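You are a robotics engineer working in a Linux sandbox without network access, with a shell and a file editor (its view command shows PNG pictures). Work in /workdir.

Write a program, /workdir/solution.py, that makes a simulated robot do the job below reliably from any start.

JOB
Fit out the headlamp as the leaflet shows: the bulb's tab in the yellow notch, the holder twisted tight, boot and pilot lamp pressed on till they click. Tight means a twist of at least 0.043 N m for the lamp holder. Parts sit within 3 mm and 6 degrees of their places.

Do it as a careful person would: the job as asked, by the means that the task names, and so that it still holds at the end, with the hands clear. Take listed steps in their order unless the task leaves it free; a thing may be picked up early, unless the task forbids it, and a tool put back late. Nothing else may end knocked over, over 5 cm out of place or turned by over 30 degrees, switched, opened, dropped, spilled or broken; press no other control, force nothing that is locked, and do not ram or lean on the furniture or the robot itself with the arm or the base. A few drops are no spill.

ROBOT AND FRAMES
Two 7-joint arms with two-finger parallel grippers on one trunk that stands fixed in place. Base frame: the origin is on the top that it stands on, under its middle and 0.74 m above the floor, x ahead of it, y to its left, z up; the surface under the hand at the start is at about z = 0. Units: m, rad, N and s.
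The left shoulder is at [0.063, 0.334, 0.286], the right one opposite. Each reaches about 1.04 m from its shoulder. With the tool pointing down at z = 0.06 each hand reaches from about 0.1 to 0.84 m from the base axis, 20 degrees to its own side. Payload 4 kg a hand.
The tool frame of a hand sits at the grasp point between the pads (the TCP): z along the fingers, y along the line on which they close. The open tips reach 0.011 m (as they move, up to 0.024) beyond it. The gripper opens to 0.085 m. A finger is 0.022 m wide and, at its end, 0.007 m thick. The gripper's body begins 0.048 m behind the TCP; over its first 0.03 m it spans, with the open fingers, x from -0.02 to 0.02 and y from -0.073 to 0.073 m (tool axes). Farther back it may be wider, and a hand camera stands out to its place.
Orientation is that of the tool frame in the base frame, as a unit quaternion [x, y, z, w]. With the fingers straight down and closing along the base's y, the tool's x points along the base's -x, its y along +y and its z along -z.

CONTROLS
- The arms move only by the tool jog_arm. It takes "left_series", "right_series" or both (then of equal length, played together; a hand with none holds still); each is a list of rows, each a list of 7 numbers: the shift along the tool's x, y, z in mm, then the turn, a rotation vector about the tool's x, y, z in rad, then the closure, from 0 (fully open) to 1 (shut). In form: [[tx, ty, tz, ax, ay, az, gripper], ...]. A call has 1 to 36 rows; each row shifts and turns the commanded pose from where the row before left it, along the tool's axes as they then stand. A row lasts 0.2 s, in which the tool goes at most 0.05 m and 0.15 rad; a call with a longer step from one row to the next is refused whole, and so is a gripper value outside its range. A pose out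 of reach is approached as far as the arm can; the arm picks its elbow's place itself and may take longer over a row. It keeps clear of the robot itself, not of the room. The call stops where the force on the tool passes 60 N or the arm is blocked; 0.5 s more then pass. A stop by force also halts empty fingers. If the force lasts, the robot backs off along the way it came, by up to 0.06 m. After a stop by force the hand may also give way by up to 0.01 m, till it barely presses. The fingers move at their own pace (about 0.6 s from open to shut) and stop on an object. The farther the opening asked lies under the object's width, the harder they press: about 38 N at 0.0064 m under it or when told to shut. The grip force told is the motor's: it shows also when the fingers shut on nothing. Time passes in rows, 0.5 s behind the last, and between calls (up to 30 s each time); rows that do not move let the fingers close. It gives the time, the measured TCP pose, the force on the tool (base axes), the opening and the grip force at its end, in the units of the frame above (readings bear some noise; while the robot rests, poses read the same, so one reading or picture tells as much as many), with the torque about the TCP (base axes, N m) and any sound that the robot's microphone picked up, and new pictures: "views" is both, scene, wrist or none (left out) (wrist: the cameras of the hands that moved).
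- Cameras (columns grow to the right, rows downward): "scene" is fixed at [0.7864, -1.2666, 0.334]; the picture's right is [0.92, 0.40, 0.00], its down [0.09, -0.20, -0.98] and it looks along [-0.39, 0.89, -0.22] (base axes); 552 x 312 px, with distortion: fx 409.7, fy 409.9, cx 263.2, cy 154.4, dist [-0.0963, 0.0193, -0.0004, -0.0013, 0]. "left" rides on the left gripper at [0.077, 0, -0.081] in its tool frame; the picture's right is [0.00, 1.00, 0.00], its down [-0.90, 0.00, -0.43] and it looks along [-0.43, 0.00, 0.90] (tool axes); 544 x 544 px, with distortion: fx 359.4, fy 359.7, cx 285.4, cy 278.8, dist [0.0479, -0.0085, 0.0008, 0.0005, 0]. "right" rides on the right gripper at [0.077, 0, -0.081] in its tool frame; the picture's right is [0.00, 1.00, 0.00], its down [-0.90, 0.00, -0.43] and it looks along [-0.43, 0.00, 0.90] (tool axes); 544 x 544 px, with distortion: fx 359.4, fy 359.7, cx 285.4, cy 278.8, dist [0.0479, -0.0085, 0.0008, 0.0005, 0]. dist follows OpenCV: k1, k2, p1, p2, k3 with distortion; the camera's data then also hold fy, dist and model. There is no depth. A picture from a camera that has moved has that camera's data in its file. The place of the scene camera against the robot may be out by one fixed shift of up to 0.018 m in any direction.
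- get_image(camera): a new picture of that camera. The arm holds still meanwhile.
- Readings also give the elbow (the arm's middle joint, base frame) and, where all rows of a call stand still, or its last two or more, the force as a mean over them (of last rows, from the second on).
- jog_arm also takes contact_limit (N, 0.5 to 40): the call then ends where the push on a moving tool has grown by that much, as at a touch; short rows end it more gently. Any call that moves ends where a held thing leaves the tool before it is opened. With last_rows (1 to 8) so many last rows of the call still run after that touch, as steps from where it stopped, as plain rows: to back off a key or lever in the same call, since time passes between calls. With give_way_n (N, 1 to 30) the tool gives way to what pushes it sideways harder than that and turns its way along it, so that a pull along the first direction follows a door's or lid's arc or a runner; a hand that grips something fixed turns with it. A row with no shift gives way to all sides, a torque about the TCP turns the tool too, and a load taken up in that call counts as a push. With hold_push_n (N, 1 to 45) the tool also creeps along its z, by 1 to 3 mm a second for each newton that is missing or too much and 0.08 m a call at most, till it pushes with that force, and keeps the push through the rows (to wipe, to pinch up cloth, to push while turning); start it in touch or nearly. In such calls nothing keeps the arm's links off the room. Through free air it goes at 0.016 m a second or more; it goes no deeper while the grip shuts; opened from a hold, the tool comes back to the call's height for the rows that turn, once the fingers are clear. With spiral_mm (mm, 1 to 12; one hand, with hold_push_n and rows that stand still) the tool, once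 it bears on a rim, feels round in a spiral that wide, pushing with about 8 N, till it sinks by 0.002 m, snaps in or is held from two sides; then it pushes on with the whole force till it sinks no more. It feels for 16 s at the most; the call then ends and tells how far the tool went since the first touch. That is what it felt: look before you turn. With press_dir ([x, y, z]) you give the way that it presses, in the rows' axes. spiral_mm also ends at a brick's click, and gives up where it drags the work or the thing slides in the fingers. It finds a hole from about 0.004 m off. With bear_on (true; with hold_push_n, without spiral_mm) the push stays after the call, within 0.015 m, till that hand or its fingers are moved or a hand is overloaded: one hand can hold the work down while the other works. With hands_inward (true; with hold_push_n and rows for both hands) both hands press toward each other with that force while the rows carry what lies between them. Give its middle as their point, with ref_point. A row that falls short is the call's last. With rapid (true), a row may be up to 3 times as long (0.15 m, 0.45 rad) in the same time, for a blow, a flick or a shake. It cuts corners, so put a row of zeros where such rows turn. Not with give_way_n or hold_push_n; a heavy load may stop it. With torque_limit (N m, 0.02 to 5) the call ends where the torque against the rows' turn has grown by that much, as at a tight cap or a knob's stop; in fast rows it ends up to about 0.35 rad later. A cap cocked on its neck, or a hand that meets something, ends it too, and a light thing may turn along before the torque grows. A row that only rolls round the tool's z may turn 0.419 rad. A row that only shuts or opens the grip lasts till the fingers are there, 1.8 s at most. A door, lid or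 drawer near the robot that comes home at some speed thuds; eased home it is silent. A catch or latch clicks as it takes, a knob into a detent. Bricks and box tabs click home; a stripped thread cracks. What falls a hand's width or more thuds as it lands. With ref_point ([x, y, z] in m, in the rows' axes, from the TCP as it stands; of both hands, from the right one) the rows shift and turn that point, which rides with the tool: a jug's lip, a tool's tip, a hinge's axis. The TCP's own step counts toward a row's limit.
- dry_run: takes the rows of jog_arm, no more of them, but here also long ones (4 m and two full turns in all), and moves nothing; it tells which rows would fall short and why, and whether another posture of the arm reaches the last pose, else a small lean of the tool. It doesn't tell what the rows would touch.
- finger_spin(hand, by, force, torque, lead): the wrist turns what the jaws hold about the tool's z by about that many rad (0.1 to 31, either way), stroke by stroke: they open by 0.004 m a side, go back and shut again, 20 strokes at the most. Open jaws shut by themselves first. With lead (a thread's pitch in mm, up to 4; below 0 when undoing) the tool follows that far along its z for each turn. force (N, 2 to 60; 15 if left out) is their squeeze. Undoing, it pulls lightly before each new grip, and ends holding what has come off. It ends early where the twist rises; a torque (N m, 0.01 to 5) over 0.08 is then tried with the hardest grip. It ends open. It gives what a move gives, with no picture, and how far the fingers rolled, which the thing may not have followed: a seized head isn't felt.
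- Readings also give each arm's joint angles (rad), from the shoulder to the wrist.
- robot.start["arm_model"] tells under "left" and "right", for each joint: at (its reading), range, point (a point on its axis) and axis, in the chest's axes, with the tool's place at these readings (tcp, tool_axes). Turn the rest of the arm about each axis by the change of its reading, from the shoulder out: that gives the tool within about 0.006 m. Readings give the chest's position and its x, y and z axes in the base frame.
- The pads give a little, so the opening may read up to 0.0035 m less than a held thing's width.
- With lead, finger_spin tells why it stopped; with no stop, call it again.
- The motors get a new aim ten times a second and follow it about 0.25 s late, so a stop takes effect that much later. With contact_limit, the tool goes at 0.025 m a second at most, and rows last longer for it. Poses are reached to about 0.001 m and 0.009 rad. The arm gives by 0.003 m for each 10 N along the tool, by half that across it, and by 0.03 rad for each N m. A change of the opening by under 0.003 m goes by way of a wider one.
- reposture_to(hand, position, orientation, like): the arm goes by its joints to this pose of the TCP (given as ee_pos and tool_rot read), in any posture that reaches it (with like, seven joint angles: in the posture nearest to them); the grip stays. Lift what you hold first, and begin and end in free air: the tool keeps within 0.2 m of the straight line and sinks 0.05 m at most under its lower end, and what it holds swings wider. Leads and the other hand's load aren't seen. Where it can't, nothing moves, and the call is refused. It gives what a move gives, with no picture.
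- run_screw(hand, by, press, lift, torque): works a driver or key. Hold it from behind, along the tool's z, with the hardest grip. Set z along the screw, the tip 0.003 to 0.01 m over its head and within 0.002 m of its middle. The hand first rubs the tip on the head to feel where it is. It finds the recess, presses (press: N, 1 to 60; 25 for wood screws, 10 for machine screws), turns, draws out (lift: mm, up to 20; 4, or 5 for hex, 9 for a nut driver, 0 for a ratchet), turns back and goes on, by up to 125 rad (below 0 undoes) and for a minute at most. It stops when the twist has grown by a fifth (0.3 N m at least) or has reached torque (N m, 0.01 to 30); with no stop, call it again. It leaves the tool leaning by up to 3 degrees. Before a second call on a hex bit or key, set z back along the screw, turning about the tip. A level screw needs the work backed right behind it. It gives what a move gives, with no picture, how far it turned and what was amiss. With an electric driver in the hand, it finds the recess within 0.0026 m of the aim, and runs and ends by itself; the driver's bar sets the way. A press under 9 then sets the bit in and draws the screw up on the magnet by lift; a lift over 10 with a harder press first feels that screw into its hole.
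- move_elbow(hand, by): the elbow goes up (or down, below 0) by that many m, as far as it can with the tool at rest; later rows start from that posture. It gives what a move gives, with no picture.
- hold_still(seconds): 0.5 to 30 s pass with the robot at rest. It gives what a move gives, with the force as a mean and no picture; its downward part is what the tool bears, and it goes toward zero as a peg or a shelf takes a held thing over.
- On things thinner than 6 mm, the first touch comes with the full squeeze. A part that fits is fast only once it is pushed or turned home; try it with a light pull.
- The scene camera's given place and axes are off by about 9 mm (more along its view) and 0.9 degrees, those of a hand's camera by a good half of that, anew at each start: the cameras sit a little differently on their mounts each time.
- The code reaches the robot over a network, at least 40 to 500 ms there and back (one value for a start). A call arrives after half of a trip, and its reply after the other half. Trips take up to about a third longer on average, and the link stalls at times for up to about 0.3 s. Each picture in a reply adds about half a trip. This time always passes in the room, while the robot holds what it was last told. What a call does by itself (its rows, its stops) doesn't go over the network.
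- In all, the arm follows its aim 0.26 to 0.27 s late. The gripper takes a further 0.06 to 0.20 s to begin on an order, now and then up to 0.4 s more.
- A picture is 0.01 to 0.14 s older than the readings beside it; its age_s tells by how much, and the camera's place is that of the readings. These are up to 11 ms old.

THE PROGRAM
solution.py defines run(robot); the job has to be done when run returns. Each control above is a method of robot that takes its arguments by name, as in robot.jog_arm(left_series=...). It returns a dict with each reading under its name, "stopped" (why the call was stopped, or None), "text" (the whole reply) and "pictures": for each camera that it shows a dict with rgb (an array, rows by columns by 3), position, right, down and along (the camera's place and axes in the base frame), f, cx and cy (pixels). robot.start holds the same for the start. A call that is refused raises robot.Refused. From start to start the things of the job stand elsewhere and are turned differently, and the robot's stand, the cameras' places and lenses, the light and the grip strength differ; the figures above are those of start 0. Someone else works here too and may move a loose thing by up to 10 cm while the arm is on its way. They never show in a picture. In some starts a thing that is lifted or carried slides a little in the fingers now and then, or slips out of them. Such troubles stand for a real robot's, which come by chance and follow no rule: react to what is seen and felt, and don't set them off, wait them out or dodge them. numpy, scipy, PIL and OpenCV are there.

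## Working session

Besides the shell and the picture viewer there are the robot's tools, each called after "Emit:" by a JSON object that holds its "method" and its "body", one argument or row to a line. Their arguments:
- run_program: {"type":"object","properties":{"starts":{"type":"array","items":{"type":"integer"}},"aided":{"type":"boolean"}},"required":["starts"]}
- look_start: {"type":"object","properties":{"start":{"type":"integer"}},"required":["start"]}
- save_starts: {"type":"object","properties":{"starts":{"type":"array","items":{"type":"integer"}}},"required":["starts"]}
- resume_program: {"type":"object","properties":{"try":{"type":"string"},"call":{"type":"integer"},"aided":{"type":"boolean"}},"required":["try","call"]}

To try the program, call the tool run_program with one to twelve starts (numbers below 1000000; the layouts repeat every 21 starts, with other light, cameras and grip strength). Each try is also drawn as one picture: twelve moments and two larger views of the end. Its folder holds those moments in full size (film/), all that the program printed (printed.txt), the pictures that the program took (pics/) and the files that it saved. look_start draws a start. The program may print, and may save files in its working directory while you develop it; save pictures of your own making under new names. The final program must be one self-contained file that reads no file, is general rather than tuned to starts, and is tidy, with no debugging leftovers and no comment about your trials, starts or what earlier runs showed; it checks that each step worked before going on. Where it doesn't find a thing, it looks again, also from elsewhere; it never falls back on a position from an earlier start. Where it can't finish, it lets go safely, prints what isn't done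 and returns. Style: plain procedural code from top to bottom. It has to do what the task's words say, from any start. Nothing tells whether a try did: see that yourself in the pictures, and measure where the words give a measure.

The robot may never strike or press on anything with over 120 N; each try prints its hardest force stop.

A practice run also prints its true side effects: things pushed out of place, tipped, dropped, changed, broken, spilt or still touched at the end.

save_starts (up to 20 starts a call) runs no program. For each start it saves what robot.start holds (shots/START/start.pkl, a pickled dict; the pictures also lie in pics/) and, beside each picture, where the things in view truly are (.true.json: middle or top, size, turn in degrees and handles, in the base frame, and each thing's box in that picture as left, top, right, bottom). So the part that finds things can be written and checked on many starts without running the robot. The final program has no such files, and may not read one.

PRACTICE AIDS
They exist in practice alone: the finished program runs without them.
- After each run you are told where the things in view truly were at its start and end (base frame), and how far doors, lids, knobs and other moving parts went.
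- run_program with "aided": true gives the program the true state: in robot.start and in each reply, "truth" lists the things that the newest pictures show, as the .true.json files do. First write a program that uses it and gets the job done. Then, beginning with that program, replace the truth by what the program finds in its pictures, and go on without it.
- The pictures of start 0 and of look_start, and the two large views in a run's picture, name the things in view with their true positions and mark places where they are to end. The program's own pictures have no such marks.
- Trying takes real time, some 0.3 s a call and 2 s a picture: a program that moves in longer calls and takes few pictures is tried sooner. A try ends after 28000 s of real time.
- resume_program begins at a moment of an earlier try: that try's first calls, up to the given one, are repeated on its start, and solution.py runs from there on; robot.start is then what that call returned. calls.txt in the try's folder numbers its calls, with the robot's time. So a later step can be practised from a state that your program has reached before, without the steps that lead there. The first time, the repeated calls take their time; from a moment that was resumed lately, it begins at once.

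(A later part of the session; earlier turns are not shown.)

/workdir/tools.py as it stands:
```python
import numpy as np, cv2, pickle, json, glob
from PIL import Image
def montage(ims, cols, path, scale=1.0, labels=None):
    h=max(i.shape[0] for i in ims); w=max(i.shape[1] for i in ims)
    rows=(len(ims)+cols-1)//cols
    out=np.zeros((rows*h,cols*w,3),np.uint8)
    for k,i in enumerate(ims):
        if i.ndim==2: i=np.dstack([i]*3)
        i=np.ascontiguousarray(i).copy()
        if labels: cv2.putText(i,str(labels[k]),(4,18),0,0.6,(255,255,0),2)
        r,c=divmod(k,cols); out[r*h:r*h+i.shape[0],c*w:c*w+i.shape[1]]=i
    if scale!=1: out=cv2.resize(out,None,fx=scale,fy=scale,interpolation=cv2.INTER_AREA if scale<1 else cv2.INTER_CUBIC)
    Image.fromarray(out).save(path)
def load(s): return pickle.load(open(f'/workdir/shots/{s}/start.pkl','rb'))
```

```bash
cd /workdir; python3 -c "
from tools import *
for s in range(20):
    t=json.load(open(f'shots/{s}/pics/000_scene.true.json'))['things']
    d=load(s)
    print(s, d['left_ee_pos'], d['right_ee_pos'], 'f',d['pictures']['right']['f'],d['pictures']['left']['f'],d['pictures']['right']['rgb'].shape, d['chest position'])
    print('   ',' | '.join(f\"{x['name'][-6:]} {x['centre'][0]:.3f} {x['centre'][1]:.3f} {x.get('yaw')}\" for x in t))
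    for x in t:
        if x.get('tilt')!=0: print('      TILT',x)
"
```

```text
0 [0.4581, -0.0368, 0.3633] [0.4314, -0.6165, 0.2716] f 359.4 359.4 (544, 544, 3) [-0.0002, 0.0, 0.2859]
    adlamp 0.479 -0.502 -48.0 | p bulb 0.354 -0.269 102.0 | holder 0.626 -0.691 -9.0 | t boot 0.682 -0.610 -43.0 | t lamp 0.324 -0.538 -86.0 |  block 0.311 -0.382 -45.0 | eaflet 0.604 -0.235 -47.0
1 [0.4527, -0.0799, 0.3305] [0.4285, -0.5913, 0.2806] f 359.4 359.4 (544, 544, 3) [-0.0, -0.0, 0.2856]
    adlamp 0.474 -0.499 -42.0 | p bulb 0.377 -0.619 -112.0 | holder 0.489 -0.737 9.0 | t boot 0.401 -0.333 -4.0 | t lamp 0.333 -0.542 3.0 |  block 0.311 -0.382 -45.0 | eaflet 0.650 -0.302 -42.0
2 [0.4151, 0.4339, 0.3385] [0.499, -0.3354, 0.2442] f 359.4 359.4 (544, 544, 3) [-0.0003, 0.0005, 0.286]
    adlamp 0.568 0.400 48.0 | p bulb 0.394 0.296 -90.0 | holder 0.693 0.463 16.0 | t boot 0.683 0.645 101.0 | t lamp 0.302 0.269 175.0 | eaflet 0.351 0.547 45.0 |  block 0.452 0.241 45.0
3 [0.4589, -0.0293, 0.3636] [0.432, -0.6275, 0.2678] f 359.4 359.4 (544, 544, 3) [-0.0001, -0.0001, 0.2857]
    adlamp 0.471 -0.496 -47.0 | p bulb 0.238 -0.350 122.0 | holder 0.474 -0.723 -5.0 | t boot 0.695 -0.539 -86.0 | t lamp 0.346 -0.631 -24.0 | eaflet 0.578 -0.246 -49.0 |  block 0.295 -0.351 -66.0
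      TILT {'name': 'headlamp bulb', 'centre': [0.238, -0.35, 0.013], 'size': [0.027, 0.03, 0.052], 'yaw': 122.0, 'tilt': 76, 'foot_top_z': [-0.01, 0.036], 'box': [206, 162, 220, 170]}
4 [0.4559, -0.0604, 0.3637] [0.4308, -0.4846, 0.3484] f 359.4 359.4 (544, 544, 3) [0.0, 0.0001, 0.2858]
    adlamp 0.474 -0.502 -45.0 | p bulb 0.398 -0.384 -173.0 | holder 0.505 -0.710 -147.0 | t boot 0.727 -0.603 146.0 | t lamp 0.365 -0.281 118.0 |  block 0.311 -0.382 -45.0 | eaflet 0.619 -0.258 -26.0
5 [0.4596, -0.0192, 0.3635] [0.4017, -0.61, 0.3284] f 359.4 359.4 (544, 544, 3) [0.0001, 0.0001, 0.2857]
    adlamp 0.479 -0.503 -44.0 | p bulb 0.380 -0.627 50.0 | holder 0.539 -0.666 -162.0 | t boot 0.452 -0.706 -151.0 | t lamp 0.295 -0.276 -12.0 |  block 0.311 -0.382 -45.0 | eaflet 0.574 -0.277 -45.0
6 [0.4565, -0.0579, 0.3638] [0.472, -0.5862, 0.2761] f 359.4 359.4 (544, 544, 3) [0.0001, 0.0, 0.2859]
    adlamp 0.473 -0.510 -46.0 | p bulb 0.417 -0.335 105.0 | holder 0.567 -0.629 177.0 | t boot 0.366 -0.617 -148.0 | t lamp 0.447 -0.688 -18.0 | eaflet 0.586 -0.229 -31.0 |  block 0.311 -0.382 -45.0
7 [0.4565, -0.0549, 0.3635] [0.4615, -0.5915, 0.2685] f 359.4 359.4 (544, 544, 3) [-0.0001, 0.0, 0.2857]
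    adlamp 0.474 -0.502 -45.0 | p bulb 0.200 -0.454 -135.0 | holder 0.652 -0.558 72.0 | t boot 0.715 -0.609 -58.0 | t lamp 0.332 -0.314 -148.0 |  block 0.311 -0.382 -45.0 | eaflet 0.667 -0.297 -46.0
8 [0.4526, -0.0815, 0.2948] [0.4384, -0.535, 0.3296] f 359.4 359.4 (544, 544, 3) [0.0002, 0.0002, 0.2859]
    adlamp 0.476 -0.504 -42.0 | p bulb 0.253 -0.354 61.0 | holder 0.315 -0.509 -130.0 | t boot 0.566 -0.683 -11.0 | t lamp 0.377 -0.282 39.0 | eaflet 0.665 -0.304 -61.0 |  block 0.241 -0.414 -73.0
      TILT {'name': 'headlamp bulb', 'centre': [0.253, -0.354, 0.033], 'size': [0.027, 0.03, 0.052], 'yaw': 61.0, 'tilt': 3, 'foot_top_z': [0.006, 0.059], 'box': [236, 170, 244, 183]}
9 [0.4508, -0.0897, 0.2822] [0.4436, -0.4745, 0.3063] f 359.4 359.4 (544, 544, 3) [0.0002, -0.0, 0.2859]
    adlamp 0.471 -0.501 -45.0 | p bulb 0.369 -0.309 15.0 | holder 0.429 -0.691 -26.0 | t boot 0.544 -0.672 127.0 | t lamp 0.319 -0.538 -67.0 |  block 0.311 -0.382 -45.0 | eaflet 0.693 -0.386 -57.0 | -shirt 0.081 -0.172 None
      TILT {'name': 'grey work t-shirt', 'centre': [0.081, -0.172, 0.044], 'corners': [[0.171, -0.052, 0.001], [-0.013, -0.067, 0.009], [-0.013, -0.252, 0.036], [0.19, -0.238, 0.008]], 'top_z': 0.117, 'box': [88, 146, 171, 190]}
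10 [0.4595, -0.0129, 0.3634] [0.4294, -0.4572, 0.285] f 359.4 359.4 (544, 544, 3) [-0.0, -0.0002, 0.2858]
    adlamp 0.462 -0.501 -46.0 | p bulb 0.374 -0.216 -43.0 | holder 0.288 -0.515 -123.0 | t boot 0.361 -0.623 98.0 | t lamp 0.567 -0.696 149.0 |  block 0.311 -0.382 -45.0 | eaflet 0.656 -0.323 -66.0
11 [0.4571, -0.0485, 0.3633] [0.3745, -0.5028, 0.3262] f 359.4 359.4 (544, 544, 3) [-0.0002, 0.0001, 0.2859]
    adlamp 0.474 -0.496 -50.0 | p bulb 0.346 -0.613 64.0 | holder 0.587 -0.624 22.0 | t boot 0.701 -0.602 167.0 | t lamp 0.261 -0.312 152.0 |  block 0.311 -0.382 -45.0 | eaflet 0.581 -0.223 -49.0
12 [0.456, -0.0604, 0.3636] [0.4253, -0.621, 0.2649] f 359.4 359.4 (544, 544, 3) [-0.0001, -0.0001, 0.2857]
    adlamp 0.478 -0.502 -49.0 | p bulb 0.385 -0.387 -134.0 | holder 0.621 -0.643 36.0 | t boot 0.422 -0.639 -154.0 | t lamp 0.621 -0.475 137.0 |  block 0.311 -0.382 -45.0 | eaflet 0.627 -0.254 -37.0
13 [0.4558, -0.0625, 0.3637] [0.419, -0.4898, 0.3556] f 359.4 359.4 (544, 544, 3) [-0.0001, 0.0, 0.2858]
    adlamp 0.476 -0.495 -44.0 | p bulb 0.260 -0.447 113.0 | holder 0.569 -0.677 -6.0 | t boot 0.430 -0.674 -59.0 | t lamp 0.375 -0.314 88.0 |  block 0.311 -0.382 -45.0 | eaflet 0.679 -0.318 -50.0
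14 [0.3697, -0.0704, 0.3585] [0.4832, -0.5348, 0.3144] f 359.4 359.4 (544, 544, 3) [0.0001, 0.0001, 0.2859]
    adlamp 0.481 -0.498 -44.0 | p bulb 0.430 -0.344 63.0 | holder 0.616 -0.674 89.0 | t boot 0.660 -0.617 -48.0 | t lamp 0.216 -0.460 72.0 | eaflet 0.633 -0.289 -43.0 |  block 0.311 -0.382 -45.0 | -shirt 0.081 -0.172 None
      TILT {'name': 'grey work t-shirt', 'centre': [0.081, -0.172, 0.044], 'corners': [[0.171, -0.052, 0.001], [-0.013, -0.067, 0.009], [-0.012, -0.252, 0.036], [0.19, -0.238, 0.008]], 'top_z': 0.117, 'box': [199, 110, 267, 158]}
15 [0.4567, -0.0517, 0.3633] [0.3838, -0.5239, 0.3063] f 359.4 359.4 (544, 544, 3) [0.0, 0.0002, 0.2858]
    adlamp 0.474 -0.502 -45.0 | p bulb 0.368 -0.323 139.0 | holder 0.306 -0.534 -82.0 | t boot 0.597 -0.655 -54.0 | t lamp 0.294 -0.447 110.0 |  block 0.311 -0.382 -45.0 | eaflet 0.727 -0.355 -54.0
16 [0.4583, -0.0359, 0.3633] [0.4528, -0.5485, 0.3194] f 359.4 359.4 (544, 544, 3) [-0.0, -0.0001, 0.2859]
    adlamp 0.474 -0.502 -45.0 | p bulb 0.623 -0.477 162.0 | holder 0.417 -0.683 172.0 | t boot 0.607 -0.703 -117.0 | t lamp 0.351 -0.342 90.0 |  block 0.397 -0.334 -30.0 | eaflet 0.621 -0.260 -48.0
      TILT {'name': 'pilot lamp', 'centre': [0.351, -0.342, 0.019], 'size': [0.016, 0.016, 0.037], 'yaw': 90.0, 'tilt': 1, 'foot_top_z': [0.0, 0.037], 'box': [269, 160, 273, 170]}
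17 [0.4596, -0.0099, 0.3632] [0.4148, -0.6278, 0.3233] f 359.4 359.4 (544, 544, 3) [-0.0, -0.0, 0.2857]
    adlamp 0.480 -0.500 -43.0 | p bulb 0.361 -0.305 -56.0 | holder 0.486 -0.696 -24.0 | t boot 0.656 -0.566 120.0 | t lamp 0.593 -0.474 -32.0 |  block 0.311 -0.382 -45.0
18 [0.4593, -0.0241, 0.3633] [0.4234, -0.5729, 0.2864] f 359.4 359.4 (544, 544, 3) [-0.0, 0.0001, 0.2857]
    adlamp 0.480 -0.501 -40.0 | p bulb 0.298 -0.286 96.0 | holder 0.362 -0.631 -73.0 | t boot 0.677 -0.668 -88.0 | t lamp 0.402 -0.354 -116.0 |  block 0.311 -0.382 -45.0 | eaflet 0.706 -0.374 -53.0
19 [0.4599, -0.0006, 0.3636] [0.4299, -0.5168, 0.3541] f 359.4 359.4 (544, 544, 3) [-0.0, -0.0001, 0.2858]
    adlamp 0.477 -0.504 -48.0 | p bulb 0.414 -0.362 -170.0 | holder 0.665 -0.547 -109.0 | t boot 0.593 -0.691 -64.0 | t lamp 0.188 -0.482 -104.0 |  block 0.311 -0.382 -45.0 | eaflet 0.730 -0.362 -48.0
```

Emit:
{"method": "save_starts", "body": {
  "starts": [20,21,22,23,24,44,45]
}}

```text
shots/20: start.pkl, pics/000_scene.true.json, pics/000_right.true.json, pics/000_left.true.json
shots/21: start.pkl, pics/000_scene.true.json, pics/000_right.true.json, pics/000_left.true.json
shots/22: start.pkl, pics/000_scene.true.json, pics/000_right.true.json, pics/000_left.true.json
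shots/23: start.pkl, pics/000_scene.true.json, pics/000_right.true.json, pics/000_left.true.json
shots/24: start.pkl, pics/000_scene.true.json, pics/000_right.true.json, pics/000_left.true.json
shots/44: start.pkl, pics/000_scene.true.json, pics/000_right.true.json, pics/000_left.true.json
shots/45: start.pkl, pics/000_scene.true.json, pics/000_right.true.json, pics/000_left.true.json
```

```bash
cd /workdir; python3 -c "
from tools import *
for s in [20,21,22,23,24,44,45]:
    t=json.load(open(f'shots/{s}/pics/000_scene.true.json'))['things']
    d=load(s)
    print(s, d['left_ee_pos'], d['right_ee_pos'], 'f',d['pictures']['right']['f'],d['pictures']['left']['f'],d['pictures']['right']['rgb'].shape, d['chest position'])
    print('   ',' | '.join(f\"{x['name'][-6:]} {x['centre'][0]:.3f} {x['centre'][1]:.3f} {x.get('yaw')}\" for x in t))
    for x in t:
        if x.get('tilt')!=0: print('      TILT',x)
for s in list(range(25))+[44,45]:
    d=load(s)
    for c in ['right','left']:
        p=d['pictures'][c]; print(s,c,p['f'],p['fy'],p['cx'],p['cy'],p['dist'],np.round(p['position']-d[c+'_ee_pos'],4),p['along'], end=' | ')
    print()
montage([load(s)['pictures']['scene']['rgb'] for s in [20,21,22,23,24,44]]+[load(s)['pictures']['left']['rgb'] for s in [2,23,44]],3,'tmp/scenes.png',1,[20,21,22,23,24,44,2,23,44])
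"
```

```text
20 [0.459, -0.0236, 0.3635] [0.4545, -0.5034, 0.2695] f 359.4 359.4 (544, 544, 3) [0.0, 0.0001, 0.2858]
    adlamp 0.482 -0.510 -45.0 | p bulb 0.426 -0.361 128.0 | holder 0.360 -0.629 171.0 | t boot 0.589 -0.606 -30.0 | t lamp 0.203 -0.423 83.0 |  block 0.311 -0.382 -45.0 | eaflet 0.688 -0.347 -36.0
21 [0.4586, -0.0297, 0.3633] [0.4264, -0.5104, 0.311] f 359.4 359.4 (544, 544, 3) [-0.0001, 0.0001, 0.286]
    adlamp 0.479 -0.502 -48.0 | p bulb 0.354 -0.269 102.0 | holder 0.626 -0.691 -9.0 | t boot 0.682 -0.610 -43.0 | t lamp 0.324 -0.538 -86.0 |  block 0.311 -0.382 -45.0 | eaflet 0.604 -0.235 -47.0
22 [0.4595, -0.0183, 0.3634] [0.3645, -0.5101, 0.3534] f 359.4 359.4 (544, 544, 3) [-0.0001, 0.0, 0.2859]
    adlamp 0.474 -0.499 -42.0 | p bulb 0.377 -0.619 -112.0 | holder 0.490 -0.736 9.0 | t boot 0.401 -0.332 -4.0 | t lamp 0.334 -0.542 3.0 |  block 0.311 -0.382 -45.0 | eaflet 0.650 -0.301 -42.0
23 [0.3937, 0.488, 0.2887] [0.4989, -0.3354, 0.2443] f 359.4 359.4 (544, 544, 3) [-0.0003, 0.0006, 0.2858]
    adlamp 0.568 0.400 48.0 | p bulb 0.394 0.296 -90.0 | holder 0.693 0.463 16.0 | t boot 0.683 0.645 101.0 | t lamp 0.302 0.269 175.0 | eaflet 0.351 0.547 45.0 |  block 0.452 0.241 45.0
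24 [0.4562, -0.0564, 0.3633] [0.4435, -0.5596, 0.3163] f 359.4 359.4 (544, 544, 3) [-0.0002, -0.0001, 0.2858]
    adlamp 0.471 -0.496 -47.0 | p bulb 0.238 -0.350 122.0 | holder 0.474 -0.723 -5.0 | t boot 0.695 -0.539 -86.0 | t lamp 0.346 -0.631 -24.0 | eaflet 0.578 -0.246 -49.0 |  block 0.295 -0.351 -66.0
      TILT {'name': 'headlamp bulb', 'centre': [0.238, -0.35, 0.013], 'size': [0.027, 0.03, 0.052], 'yaw': 122.0, 'tilt': 76, 'foot_top_z': [-0.01, 0.036], 'box': [220, 183, 239, 194]}
44 [0.4532, 0.4906, 0.3196] [0.499, -0.3354, 0.2444] f 359.4 359.4 (544, 544, 3) [-0.0003, 0.0006, 0.2858]
    adlamp 0.568 0.400 48.0 | p bulb 0.394 0.296 -90.0 | holder 0.693 0.463 16.0 | t boot 0.683 0.645 101.0 | t lamp 0.302 0.269 175.0 | eaflet 0.351 0.547 45.0 |  block 0.452 0.241 45.0
45 [0.452, -0.0849, 0.3157] [0.2082, -0.7816, 0.2866] f 359.4 359.4 (544, 544, 3) [-0.0001, -0.0, 0.2858]
    adlamp 0.471 -0.496 -47.0 | p bulb 0.238 -0.350 122.0 | holder 0.473 -0.723 -5.0 | t boot 0.695 -0.539 -86.0 | t lamp 0.346 -0.631 -24.0 | eaflet 0.578 -0.246 -49.0 |  block 0.295 -0.351 -66.0
      TILT {'name': 'headlamp bulb', 'centre': [0.238, -0.35, 0.013], 'size': [0.027, 0.03, 0.052], 'yaw': 122.0, 'tilt': 76, 'foot_top_z': [-0.01, 0.036], 'box': [201, 182, 221, 194]}
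0 right 359.4 359.7 285.4 278.8 [ 0.0479 -0.0085  0.0008  0.0005  0.    ] [-0.0771  0.001   0.0811] [ 0.4304 -0.0014 -0.9027] | 0 left 359.4 359.7 285.4 278.8 [ 0.0479 -0.0085  0.0008  0.0005  0.    ] [-0.0761 -0.0006  0.0811] [ 0.4302 -0.0013 -0.9027] | 
1 right 359.4 359.7 285.4 278.8 [ 0.0479 -0.0085  0.0008  0.0005  0.    ] [-0.0778  0.0002  0.081 ] [ 4.321e-01  1.000e-04 -9.019e-01] | 1 left 359.4 359.7 285.4 278.8 [ 0.0479 -0.0085  0.0008  0.0005  0.    ] [-0.0763  0.0007  0.081 ] [ 4.317e-01 -2.000e-04 -9.020e-01] | 
2 right 359.4 359.7 285.4 278.8 [ 0.0479 -0.0085  0.0008  0.0005  0.    ] [-0.0782 -0.0003  0.0814] [ 4.295e-01 -8.000e-04 -9.031e-01] | 2 left 359.4 359.7 285.4 278.8 [ 0.0479 -0.0085  0.0008  0.0005  0.    ] [-0.0764  0.0006  0.0806] [ 4.301e-01 -6.000e-04 -9.028e-01] | 
3 right 359.4 359.7 285.4 278.8 [ 0.0479 -0.0085  0.0008  0.0005  0.    ] [-0.0776 -0.001   0.0811] [ 4.293e-01 -3.000e-04 -9.031e-01] | 3 left 359.4 359.7 285.4 278.8 [ 0.0479 -0.0085  0.0008  0.0005  0.    ] [-0.0769  0.0008  0.0809] [ 4.299e-01 -9.000e-04 -9.028e-01] | 
4 right 359.4 359.7 285.4 278.8 [ 0.0479 -0.0085  0.0008  0.0005  0.    ] [-0.0753  0.0007  0.0811] [ 4.320e-01 -3.000e-04 -9.018e-01] | 4 left 359.4 359.7 285.4 278.8 [ 0.0479 -0.0085  0.0008  0.0005  0.    ] [-0.0774 -0.0008  0.0809] [ 4.329e-01 -8.000e-04 -9.014e-01] | 
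5 right 359.4 359.7 285.4 278.8 [ 0.0479 -0.0085  0.0008  0.0005  0.    ] [-0.0758  0.0006  0.0814] [ 4.306e-01  4.000e-04 -9.025e-01] | 5 left 359.4 359.7 285.4 278.8 [ 0.0479 -0.0085  0.0008  0.0005  0.    ] [-0.0773 -0.0003  0.0809] [ 4.306e-01  4.000e-04 -9.026e-01] | 
6 right 359.4 359.7 285.4 278.8 [ 0.0479 -0.0085  0.0008  0.0005  0.    ] [-0.0776  0.0013  0.0808] [ 4.312e-01  3.000e-04 -9.023e-01] | 6 left 359.4 359.7 285.4 278.8 [ 0.0479 -0.0085  0.0008  0.0005  0.    ] [-0.0765 -0.0002  0.0807] [ 4.317e-01 -5.000e-04 -9.020e-01] | 
7 right 359.4 359.7 285.4 278.8 [ 0.0479 -0.0085  0.0008  0.0005  0.    ] [-0.0784 -0.0005  0.0809] [ 4.304e-01  4.000e-04 -9.027e-01] | 7 left 359.4 359.7 285.4 278.8 [ 0.0479 -0.0085  0.0008  0.0005  0.    ] [-0.0766  0.0005  0.0809] [ 4.302e-01  7.000e-04 -9.027e-01] | 
8 right 359.4 359.7 285.4 278.8 [ 0.0479 -0.0085  0.0008  0.0005  0.    ] [-0.0766 -0.001   0.0814] [ 4.309e-01 -8.000e-04 -9.024e-01] | 8 left 359.4 359.7 285.4 278.8 [ 0.0479 -0.0085  0.0008  0.0005  0.    ] [-0.0774  0.0001  0.0812] [ 4.312e-01 -8.000e-04 -9.023e-01] | 
9 right 359.4 359.7 285.4 278.8 [ 0.0479 -0.0085  0.0008  0.0005  0.    ] [-0.0755  0.0004  0.0811] [ 0.4302  0.     -0.9028] | 9 left 359.4 359.7 285.4 278.8 [ 0.0479 -0.0085  0.0008  0.0005  0.    ] [-0.077  -0.0008  0.0809] [ 4.297e-01  3.000e-04 -9.029e-01] | 
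10 right 359.4 359.7 285.4 278.8 [ 0.0479 -0.0085  0.0008  0.0005  0.    ] [-0.0767  0.0014  0.081 ] [ 4.287e-01 -3.000e-04 -9.035e-01] | 10 left 359.4 359.7 285.4 278.8 [ 0.0479 -0.0085  0.0008  0.0005  0.    ] [-0.0763 -0.0006  0.0807] [ 4.281e-01  2.000e-04 -9.037e-01] | 
11 right 359.4 359.7 285.4 278.8 [ 0.0479 -0.0085  0.0008  0.0005  0.    ] [-0.0771  0.0011  0.0814] [ 4.297e-01  1.000e-04 -9.029e-01] | 11 left 359.4 359.7 285.4 278.8 [ 0.0479 -0.0085  0.0008  0.0005  0.    ] [-0.0761 -0.0006  0.081 ] [ 0.4298  0.     -0.9029] | 
12 right 359.4 359.7 285.4 278.8 [ 0.0479 -0.0085  0.0008  0.0005  0.    ] [-0.077   0.0011  0.0811] [ 0.4292 -0.0011 -0.9032] | 12 left 359.4 359.7 285.4 278.8 [ 0.0479 -0.0085  0.0008  0.0005  0.    ] [-0.0767 -0.0004  0.081 ] [ 0.4297 -0.0016 -0.903 ] | 
13 right 359.4 359.7 285.4 278.8 [ 0.0479 -0.0085  0.0008  0.0005  0.    ] [-0.0769 -0.0012  0.0812] [ 0.4313 -0.0014 -0.9022] | 13 left 359.4 359.7 285.4 278.8 [ 0.0479 -0.0085  0.0008  0.0005  0.    ] [-0.0776  0.0005  0.081 ] [ 0.4315 -0.0022 -0.9022] | 
14 right 359.4 359.7 285.4 278.8 [ 0.0479 -0.0085  0.0008  0.0005  0.    ] [-0.0759 -0.0001  0.081 ] [ 4.296e-01 -4.000e-04 -9.031e-01] | 14 left 359.4 359.7 285.4 278.8 [ 0.0479 -0.0085  0.0008  0.0005  0.    ] [-0.0775 -0.0001  0.081 ] [ 4.297e-01 -5.000e-04 -9.030e-01] | 
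15 right 359.4 359.7 285.4 278.8 [ 0.0479 -0.0085  0.0008  0.0005  0.    ] [-0.0777 -0.0003  0.0809] [ 4.314e-01  4.000e-04 -9.022e-01] | 15 left 359.4 359.7 285.4 278.8 [ 0.0479 -0.0085  0.0008  0.0005  0.    ] [-0.0765  0.0002  0.0809] [ 4.315e-01  4.000e-04 -9.021e-01] | 
16 right 359.4 359.7 285.4 278.8 [ 0.0479 -0.0085  0.0008  0.0005  0.    ] [-0.0768  0.001   0.081 ] [ 4.293e-01  6.000e-04 -9.032e-01] | 16 left 359.4 359.7 285.4 278.8 [ 0.0479 -0.0085  0.0008  0.0005  0.    ] [-0.0766 -0.0006  0.0812] [ 0.4292  0.001  -0.9032] | 
17 right 359.4 359.7 285.4 278.8 [ 0.0479 -0.0085  0.0008  0.0005  0.    ] [-0.0782 -0.0004  0.0811] [ 4.314e-01  6.000e-04 -9.021e-01] | 17 left 359.4 359.7 285.4 278.8 [ 0.0479 -0.0085  0.0008  0.0005  0.    ] [-0.0766  0.0006  0.0811] [ 4.312e-01  1.000e-04 -9.023e-01] | 
18 right 359.4 359.7 285.4 278.8 [ 0.0479 -0.0085  0.0008  0.0005  0.    ] [-0.0762  0.0011  0.081 ] [ 4.297e-01  3.000e-04 -9.030e-01] | 18 left 359.4 359.7 285.4 278.8 [ 0.0479 -0.0085  0.0008  0.0005  0.    ] [-0.0767 -0.0008  0.0813] [ 4.298e-01  2.000e-04 -9.029e-01] | 
19 right 359.4 359.7 285.4 278.8 [ 0.0479 -0.0085  0.0008  0.0005  0.    ] [-0.0758  0.0006  0.081 ] [ 4.313e-01  5.000e-04 -9.023e-01] | 19 left 359.4 359.7 285.4 278.8 [ 0.0479 -0.0085  0.0008  0.0005  0.    ] [-0.0772 -0.001   0.0807] [ 4.315e-01 -1.000e-04 -9.021e-01] | 
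20 right 359.4 359.7 285.4 278.8 [ 0.0479 -0.0085  0.0008  0.0005  0.    ] [-0.0756  0.0001  0.0812] [ 4.303e-01 -8.000e-04 -9.027e-01] | 20 left 359.4 359.7 285.4 278.8 [ 0.0479 -0.0085  0.0008  0.0005  0.    ] [-0.0769 -0.0006  0.0808] [ 4.301e-01  2.000e-04 -9.028e-01] | 
21 right 359.4 359.7 285.4 278.8 [ 0.0479 -0.0085  0.0008  0.0005  0.    ] [-0.0753  0.0007  0.081 ] [ 4.299e-01  7.000e-04 -9.029e-01] | 21 left 359.4 359.7 285.4 278.8 [ 0.0479 -0.0085  0.0008  0.0005  0.    ] [-0.0768 -0.0008  0.0808] [ 0.4303  0.001  -0.9028] | 
22 right 359.4 359.7 285.4 278.8 [ 0.0479 -0.0085  0.0008  0.0005  0.    ] [-0.0784  0.      0.0811] [ 0.4311  0.001  -0.9023] | 22 left 359.4 359.7 285.4 278.8 [ 0.0479 -0.0085  0.0008  0.0005  0.    ] [-0.0764  0.0005  0.0808] [ 4.313e-01  9.000e-04 -9.022e-01] | 
23 right 359.4 359.7 285.4 278.8 [ 0.0479 -0.0085  0.0008  0.0005  0.    ] [-0.0766 -0.0009  0.0809] [ 4.294e-01  1.000e-04 -9.032e-01] | 23 left 359.4 359.7 285.4 278.8 [ 0.0479 -0.0085  0.0008  0.0005  0.    ] [-0.0778  0.0006  0.081 ] [ 0.4298  0.0015 -0.9029] | 
24 right 359.4 359.7 285.4 278.8 [ 0.0479 -0.0085  0.0008  0.0005  0.    ] [-0.0764 -0.0012  0.081 ] [ 4.292e-01 -1.000e-04 -9.032e-01] | 24 left 359.4 359.7 285.4 278.8 [ 0.0479 -0.0085  0.0008  0.0005  0.    ] [-0.0775  0.      0.0811] [ 4.294e-01 -4.000e-04 -9.031e-01] | 
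44 right 359.4 359.7 285.4 278.8 [ 0.0479 -0.0085  0.0008  0.0005  0.    ] [-0.078   0.0004  0.0811] [ 4.317e-01  7.000e-04 -9.020e-01] | 44 left 359.4 359.7 285.4 278.8 [ 0.0479 -0.0085  0.0008  0.0005  0.    ] [-0.0766  0.0002  0.0808] [ 4.309e-01  6.000e-04 -9.024e-01] | 
45 right 359.4 359.7 285.4 278.8 [ 0.0479 -0.0085  0.0008  0.0005  0.    ] [-0.076   0.001   0.0811] [ 4.298e-01  5.000e-04 -9.030e-01] | 45 left 359.4 359.7 285.4 278.8 [ 0.0479 -0.0085  0.0008  0.0005  0.    ] [-0.0769 -0.0007  0.081 ] [ 4.296e-01  8.000e-04 -9.031e-01] | 
```

View /workdir/tmp/scenes.png

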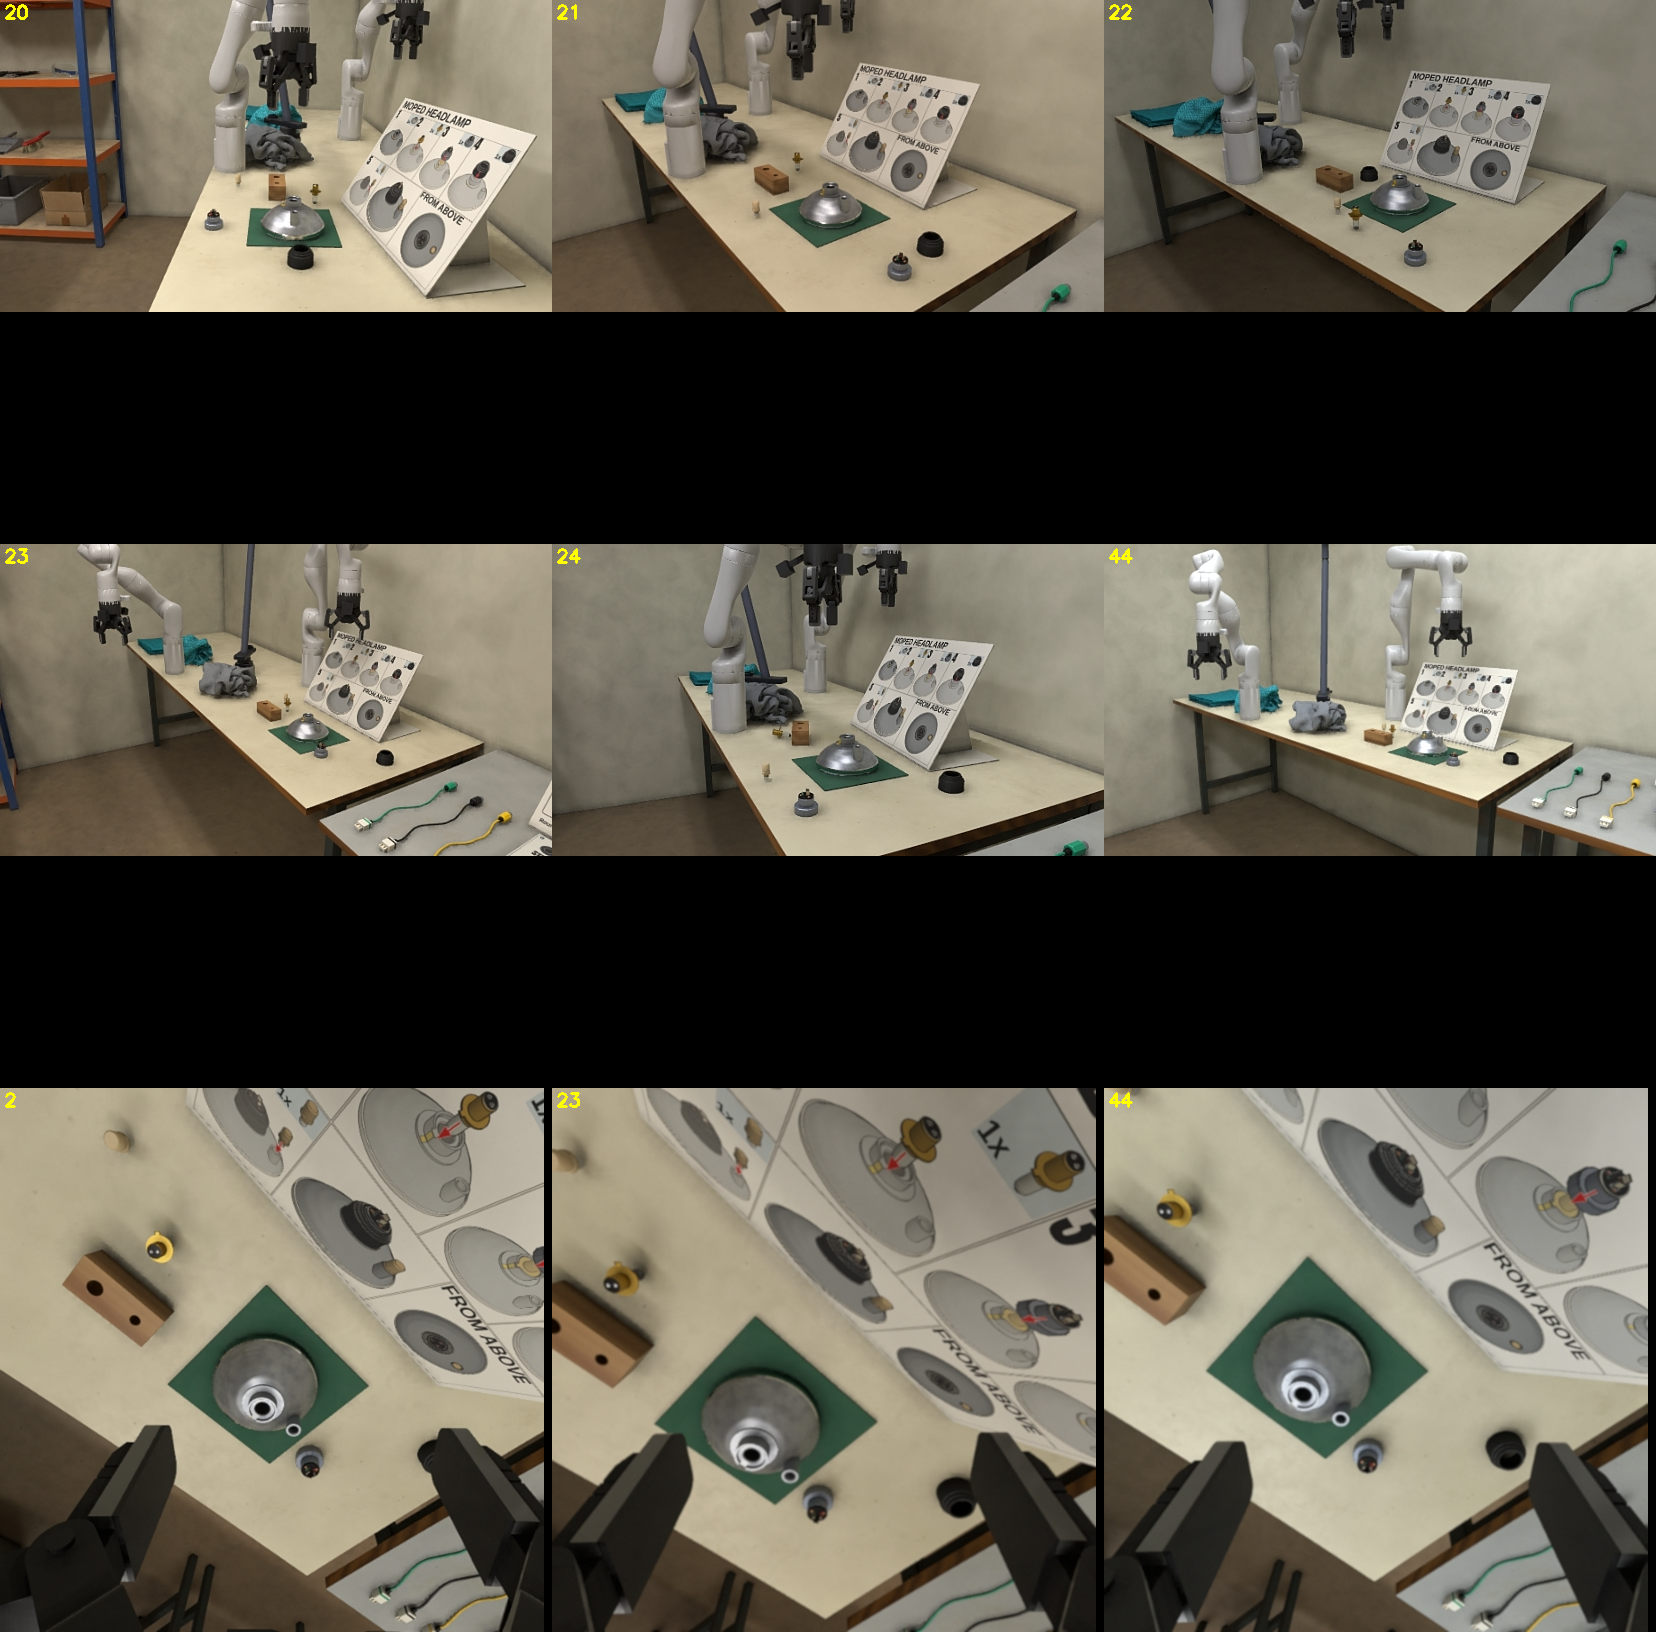

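```bash
cd /workdir; cat >> tools.py <<'E'
def proj(p,X):
    X=np.atleast_2d(X)-np.array(p['position'])
    R=np.array([p['right'],p['down'],p['along']])
    c=X@R.T; x=c[:,0]/c[:,2]; y=c[:,1]/c[:,2]
    k1,k2,p1,p2,k3=p['dist']; r2=x*x+y*y; g=1+k1*r2+k2*r2*r2+k3*r2**3
    xd=x*g+2*p1*x*y+p2*(r2+2*x*x); yd=y*g+p1*(r2+2*y*y)+2*p2*x*y
    return np.c_[p['f']*xd+p['cx'],p['fy']*yd+p['cy']]
def truth(s,c='scene'): return {x['name']:x for x in json.load(open(f'/workdir/shots/{s}/pics/000_{c}.true.json'))['things']}
E
python3 -c "
from tools import *
ims=[]
for s in [6,8,9,13]:
    p=load(s)['pictures']['right']; im=p['rgb'].copy(); t=truth(s,'right')
    c=np.array(t['headlamp']['centre']); a=np.linspace(0,2*np.pi,60)
    for r,z in [(0.068,0.003),(0.012,0.07)]:
        for q in proj(p,np.c_[c[0]+r*np.cos(a),c[1]+r*np.sin(a),a*0+z]): cv2.circle(im,(int(round(q[0])),int(round(q[1]))),1,(255,0,0),-1)
    for n,x in t.items():
        q=proj(p,[*x['centre'][:2],x['foot_top_z'][1]])[0]; cv2.circle(im,(int(round(q[0])),int(round(q[1]))),2,(255,0,255),-1)
        if 'box' in x: cv2.rectangle(im,x['box'][:2],x['box'][2:],(0,255,255),1)
    ims.append(im)
    print(open(f'shots/{s}/pics/000_right.json').read())
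montage(ims,2,'tmp/a.png',1.4)
"
```

```text
{"position": [0.3944, -0.5849, 0.3569], "right": [0.0005, 1.0, 0.0006], "down": [0.9023, -0.0008, 0.4312], "along": [0.4312, 0.0003, -0.9023], "f": 359.4, "cx": 285.4, "cy": 278.8, "fy": 359.7, "dist": [0.0479, -0.0085, 0.0008, 0.0005, 0], "model": "radial", "age_s": 0.031}
{"position": [0.3618, -0.536, 0.411], "right": [-0.0011, 1.0, -0.0014], "down": [0.9024, 0.0016, 0.4309], "along": [0.4309, -0.0008, -0.9024], "f": 359.4, "cx": 285.4, "cy": 278.8, "fy": 359.7, "dist": [0.0479, -0.0085, 0.0008, 0.0005, 0], "model": "radial", "age_s": 0.049}Traceback (most recent call last):
  File "<string>", line 10, in <module>
    q=proj(p,[*x['centre'][:2],x['foot_top_z'][1]])[0]; cv2.circle(im,(int(round(q[0])),int(round(q[1]))),2,(255,0,255),-1)
                               ~^^^^^^^^^^^^^^
KeyError: 'foot_top_z'
```

View /workdir/tmp/a.png

```text
The path /workdir/tmp/a.png does not exist. Please provide a valid path.
```

```bash
cd /workdir; python3 -c "
from tools import *
ims=[]
for s in [6,8,9,13]:
    p=load(s)['pictures']['right']; im=p['rgb'].copy(); t=truth(s,'right')
    c=np.array(t['headlamp']['centre']); a=np.linspace(0,2*np.pi,60)
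    for r,z in [(0.068,0.003),(0.012,0.07)]:
        for q in proj(p,np.c_[c[0]+r*np.cos(a),c[1]+r*np.sin(a),a*0+z]): cv2.circle(im,(int(round(q[0])),int(round(q[1]))),1,(255,0,0),-1)
    for n,x in t.items():
        if 'foot_top_z' not in x: continue
        q=proj(p,[*x['centre'][:2],x['foot_top_z'][1]])[0]; cv2.circle(im,(int(round(q[0])),int(round(q[1]))),2,(255,0,255),-1)
        if 'box' in x: cv2.rectangle(im,x['box'][:2],x['box'][2:],(0,255,255),1)
    ims.append(im)
montage(ims,2,'tmp/a.png',1.3)
"
```

```text
(no output)
```

View /workdir/tmp/a.png

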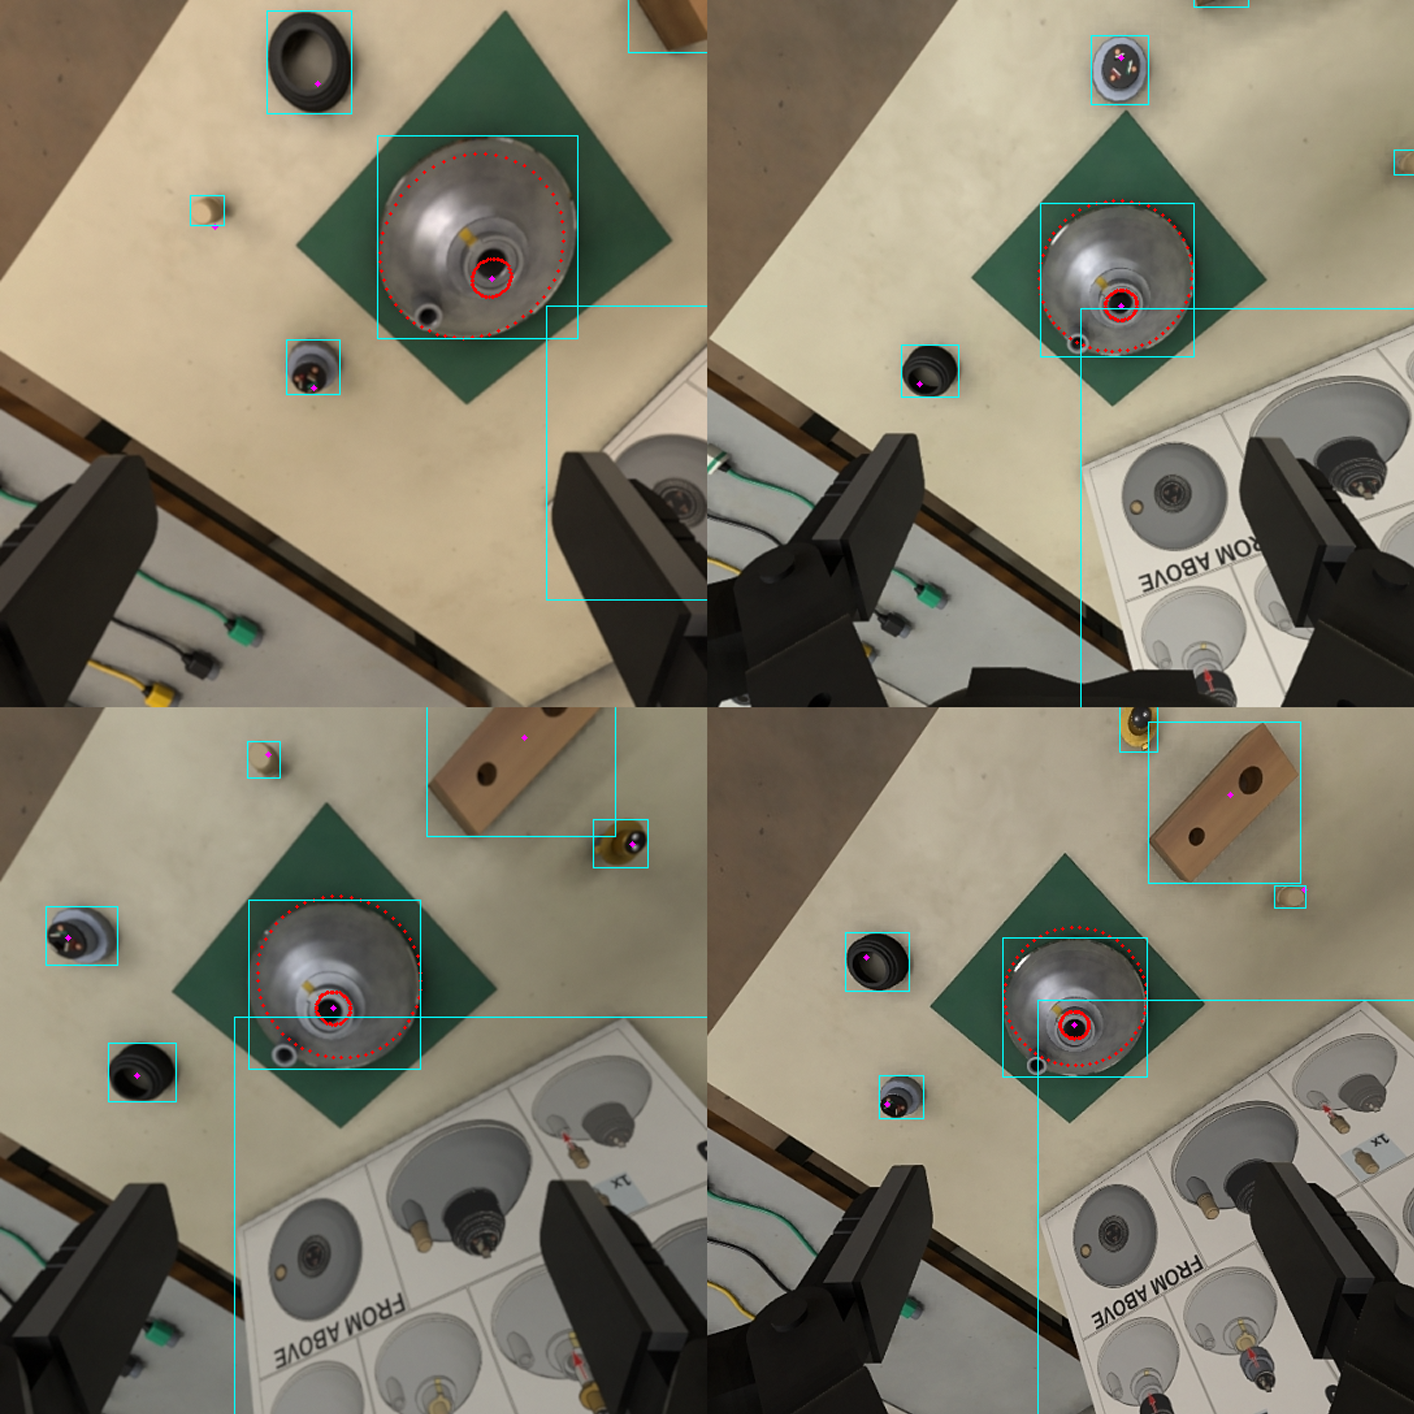

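```bash
cd /workdir; mkdir -p dev; cat > dev/lib0.py <<'E'
import numpy as np, cv2, pickle, math
from scipy.spatial.transform import Rotation as Rot
from PIL import Image
CAM_P=np.array([0.077,0,-0.081])
CAM_R=np.array([[0,1,0],[-0.9027,0,-0.4302],[-0.4302,0,0.9027]]).T
class S: pass
st=S(); st.log=[]
def init(robot,hand):
    st.robot=robot; st.hand=hand; st.r=robot.start; st.grip=0.0
def pose(r=None):
    r=r or st.r
    return np.array(r[st.hand+'_ee_pos']),Rot.from_quat(r[st.hand+'_tool_rot']).as_matrix()
def down(yaw):
    return Rot.from_euler('z',yaw).as_matrix()@np.diag([-1.,1,-1])
def rows_to(p0,R0,p,R,grip,step=0.04,astep=0.14):
    rv=Rot.from_matrix(R0.T@R).as_rotvec()
    n=max(1,int(math.ceil(max(np.linalg.norm(p-p0)/step,np.linalg.norm(rv)/astep))))
    rows=[];Rc=R0
    for i in range(n):
        rows.append([*(Rc.T@(p-p0)/n*1000),*(rv/n),grip]); Rc=Rc@Rot.from_rotvec(rv/n).as_matrix()
    return [[float(v) for v in r] for r in rows]
def jog(rows,**kw):
    st.r=st.robot.jog_arm(**{st.hand+'_series':rows},**kw); return st.r
def move(p,R,grip=None,step=0.04,astep=0.14,**kw):
    if grip is not None: st.grip=grip
    p=np.array(p,float)
    rows=rows_to(*pose(),p,R,st.grip,step,astep)
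    while len(rows)>36:
        jog(rows[:36],**{k:v for k,v in kw.items() if k!='views'}); rows=rows[36:]
        if st.r['stopped']: print('STOP',st.r['stopped']); return st.r
    jog(rows,**kw)
    q,Q=pose()
    print('move err mm',np.round((q-p)*1000,2),'rot',np.round(Rot.from_matrix(Q@R.T).as_rotvec(),4),st.r['stopped'],'F',st.r[st.hand+'_ft_force'],'t',st.r['time_s'])
    return st.r
def campose(target,along,dist,up=(0,0,1)):
    along=np.array(along,float); along/=np.linalg.norm(along)
    right=np.cross(along,up); right/=np.linalg.norm(right); dn=np.cross(along,right)
    R=np.c_[right,dn,along]@CAM_R.T
    return np.array(target)-along*dist-R@CAM_P,R
def snap(name):
    r=st.robot.get_image(camera=st.hand)
    st.log.append((name,r,st.r))
    return r
def dump():
    pickle.dump(st.log,open('log.pkl','wb'))
E
cat > dev/e1.py <<'E'
def run(robot):
    init(robot,'right')
    T={t['name']:t for t in robot.start['truth']}
    print(T.keys())
    L=T['leaflet']; c=np.array(L['centre']); y=np.radians(L['yaw'])
    ex=np.array([np.cos(y),np.sin(y),0]); ey=np.array([-np.sin(y),np.cos(y),0])
    c=c-ey*0.02
    al=ey*0.7+np.array([0,0,-0.7])
    upv=ey*0.5+np.array([0,0,0.866])
    for k,(u,v) in enumerate([(0,0),(-0.11,0.05),(0.0,0.05),(0.11,0.05),(0.11,-0.06),(0,-0.06),(-0.11,-0.06)]):
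        p,R=campose(c+ex*u+upv*v,al,0.3 if k==0 else 0.19,up=(0,0,-1))
        print(p)
        move(p,R)
        r=snap('leaf%d'%k)
        if k==0: print(st.r['text']); print(r.keys()); print(r['text'])
    dump()
E
cat dev/lib0.py dev/e1.py > solution.py
```

```text
(no output)
```

Emit:
{"method": "run_program", "body": {
  "starts": [0],
  "aided": true
}}

```text
start 0: the program ran to its end; ended at 14 s after 14 calls; force stops 0; side effects: none; picture: runs/004_start0/film.png
truly, at the start (base frame, m): headlamp middle [0.479, -0.502, 0.036], turned -48.0 degrees; headlamp bulb middle [0.354, -0.269, 0.026], turned 102.0 degrees; lamp holder middle [0.626, -0.691, 0.02], turned -9.0 degrees; dust boot middle [0.682, -0.61, 0.015], turned -43.0 degrees; pilot lamp middle [0.324, -0.538, 0.019], turned -86.0 degrees; lamp block middle [0.311, -0.382, 0.02], turned -45.0 degrees; leaflet middle [0.604, -0.235, 0.133], turned -47.0 degrees
truly, at the end (base frame, m): headlamp middle [0.479, -0.502, 0.036], turned -48.0 degrees; headlamp bulb middle [0.354, -0.269, 0.026], turned 102.0 degrees; lamp holder middle [0.626, -0.691, 0.02], turned -9.0 degrees; dust boot middle [0.682, -0.61, 0.015], turned -43.0 degrees; pilot lamp middle [0.324, -0.538, 0.019], turned -86.0 degrees; leaflet middle [0.604, -0.235, 0.133], turned -47.0 degrees; lamp block middle [0.311, -0.382, 0.02], turned -45.0 degrees; grey work t-shirt middle [0.081, -0.172, 0.044]
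dict_keys(['headlamp', 'headlamp bulb', 'lamp holder', 'dust boot', 'pilot lamp', 'lamp block', 'leaflet'])
[ 0.50709813 -0.32536246  0.29451563]
move err mm [-2.   -0.74 -0.12] rot [-0.0031 -0.0015 -0.0055] None F [-0.2, 0.7, -0.2] t 3.0
time_s: 3.0
left_ee_pos: [0.458, -0.0368, 0.3633]
left_tool_rot: [0.0, 1.0, 0.0, 0.0]
left_ft_force: [0.7, 0.4, 0.0]
left_ft_torque: [-0.03, -0.02, 0.01]
left_opening: 0.0851
left_gripper_force: 0.0
left_joint angles: [0.641, 0.588, -0.229, 0.88, 0.126, 1.684, 2.323]
left_elbow: [0.2481, 0.1946, 0.6367]
right_ee_pos: [0.5051, -0.3261, 0.2944]
right_tool_rot: [-0.359, 0.918, 0.06, 0.158]
right_ft_force: [-0.2, 0.7, -0.2]
right_ft_torque: [0.01, 0.02, 0.04]
right_opening: 0.085
right_gripper_force: 0.0
right_joint angles: [-0.183, 0.194, -0.007, 1.744, -0.314, 1.016, -2.077]
right_elbow: [0.1394, -0.3492, 0.6988]
right joints allow a turn about the tool's z of: [1.047, -6.283]
chest position: [-0.0002, 0.0, 0.2859]
chest axes: [[1.0, 0.0, 0.0], [0.0, 1.0, 0.0], [0.0, 0.0, 1.0]]
dict_keys(['stopped', 'text', 'taken', 'truth', 'pictures'])
taken
[ 0.50724812 -0.17481657  0.26003389]
move err mm [2.15 0.52 1.57] rot [0.0037 0.0009 0.0002] None F [0.0, -0.3, 0.0] t 4.8
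[ 0.58226794 -0.25526547  0.26003389]
move err mm [ 0.03 -1.53 -0.53] rot [-0.0008 -0.0013  0.0058] None F [0.0, 0.5, 0.5] t 6.3
[ 0.65728776 -0.33571438  0.26003389]
move err mm [-0.89  2.51 -0.33] rot [-0.0001  0.0061 -0.0023] None F [0.6, 0.2, 0.3] t 8.6
[ 0.61706331 -0.37322429  0.16477389]
move err mm [-2.46  0.92 -1.27] rot [ 0.0033 -0.0035 -0.0004] None F [-1.0, 0.3, 0.3] t 10.2
[ 0.54204349 -0.29277538  0.16477389]
move err mm [ 1.26 -0.72  2.13] rot [-0.0025  0.0005 -0.0007] None F [0.0, 0.1, 0.1] t 12.6
[ 0.46702367 -0.21232648  0.16477389]
move err mm [ 0.08 -0.47  0.53] rot [-0.0055 -0.0027 -0.0014] None F [-0.5, -0.2, 0.1] t 14.0
```

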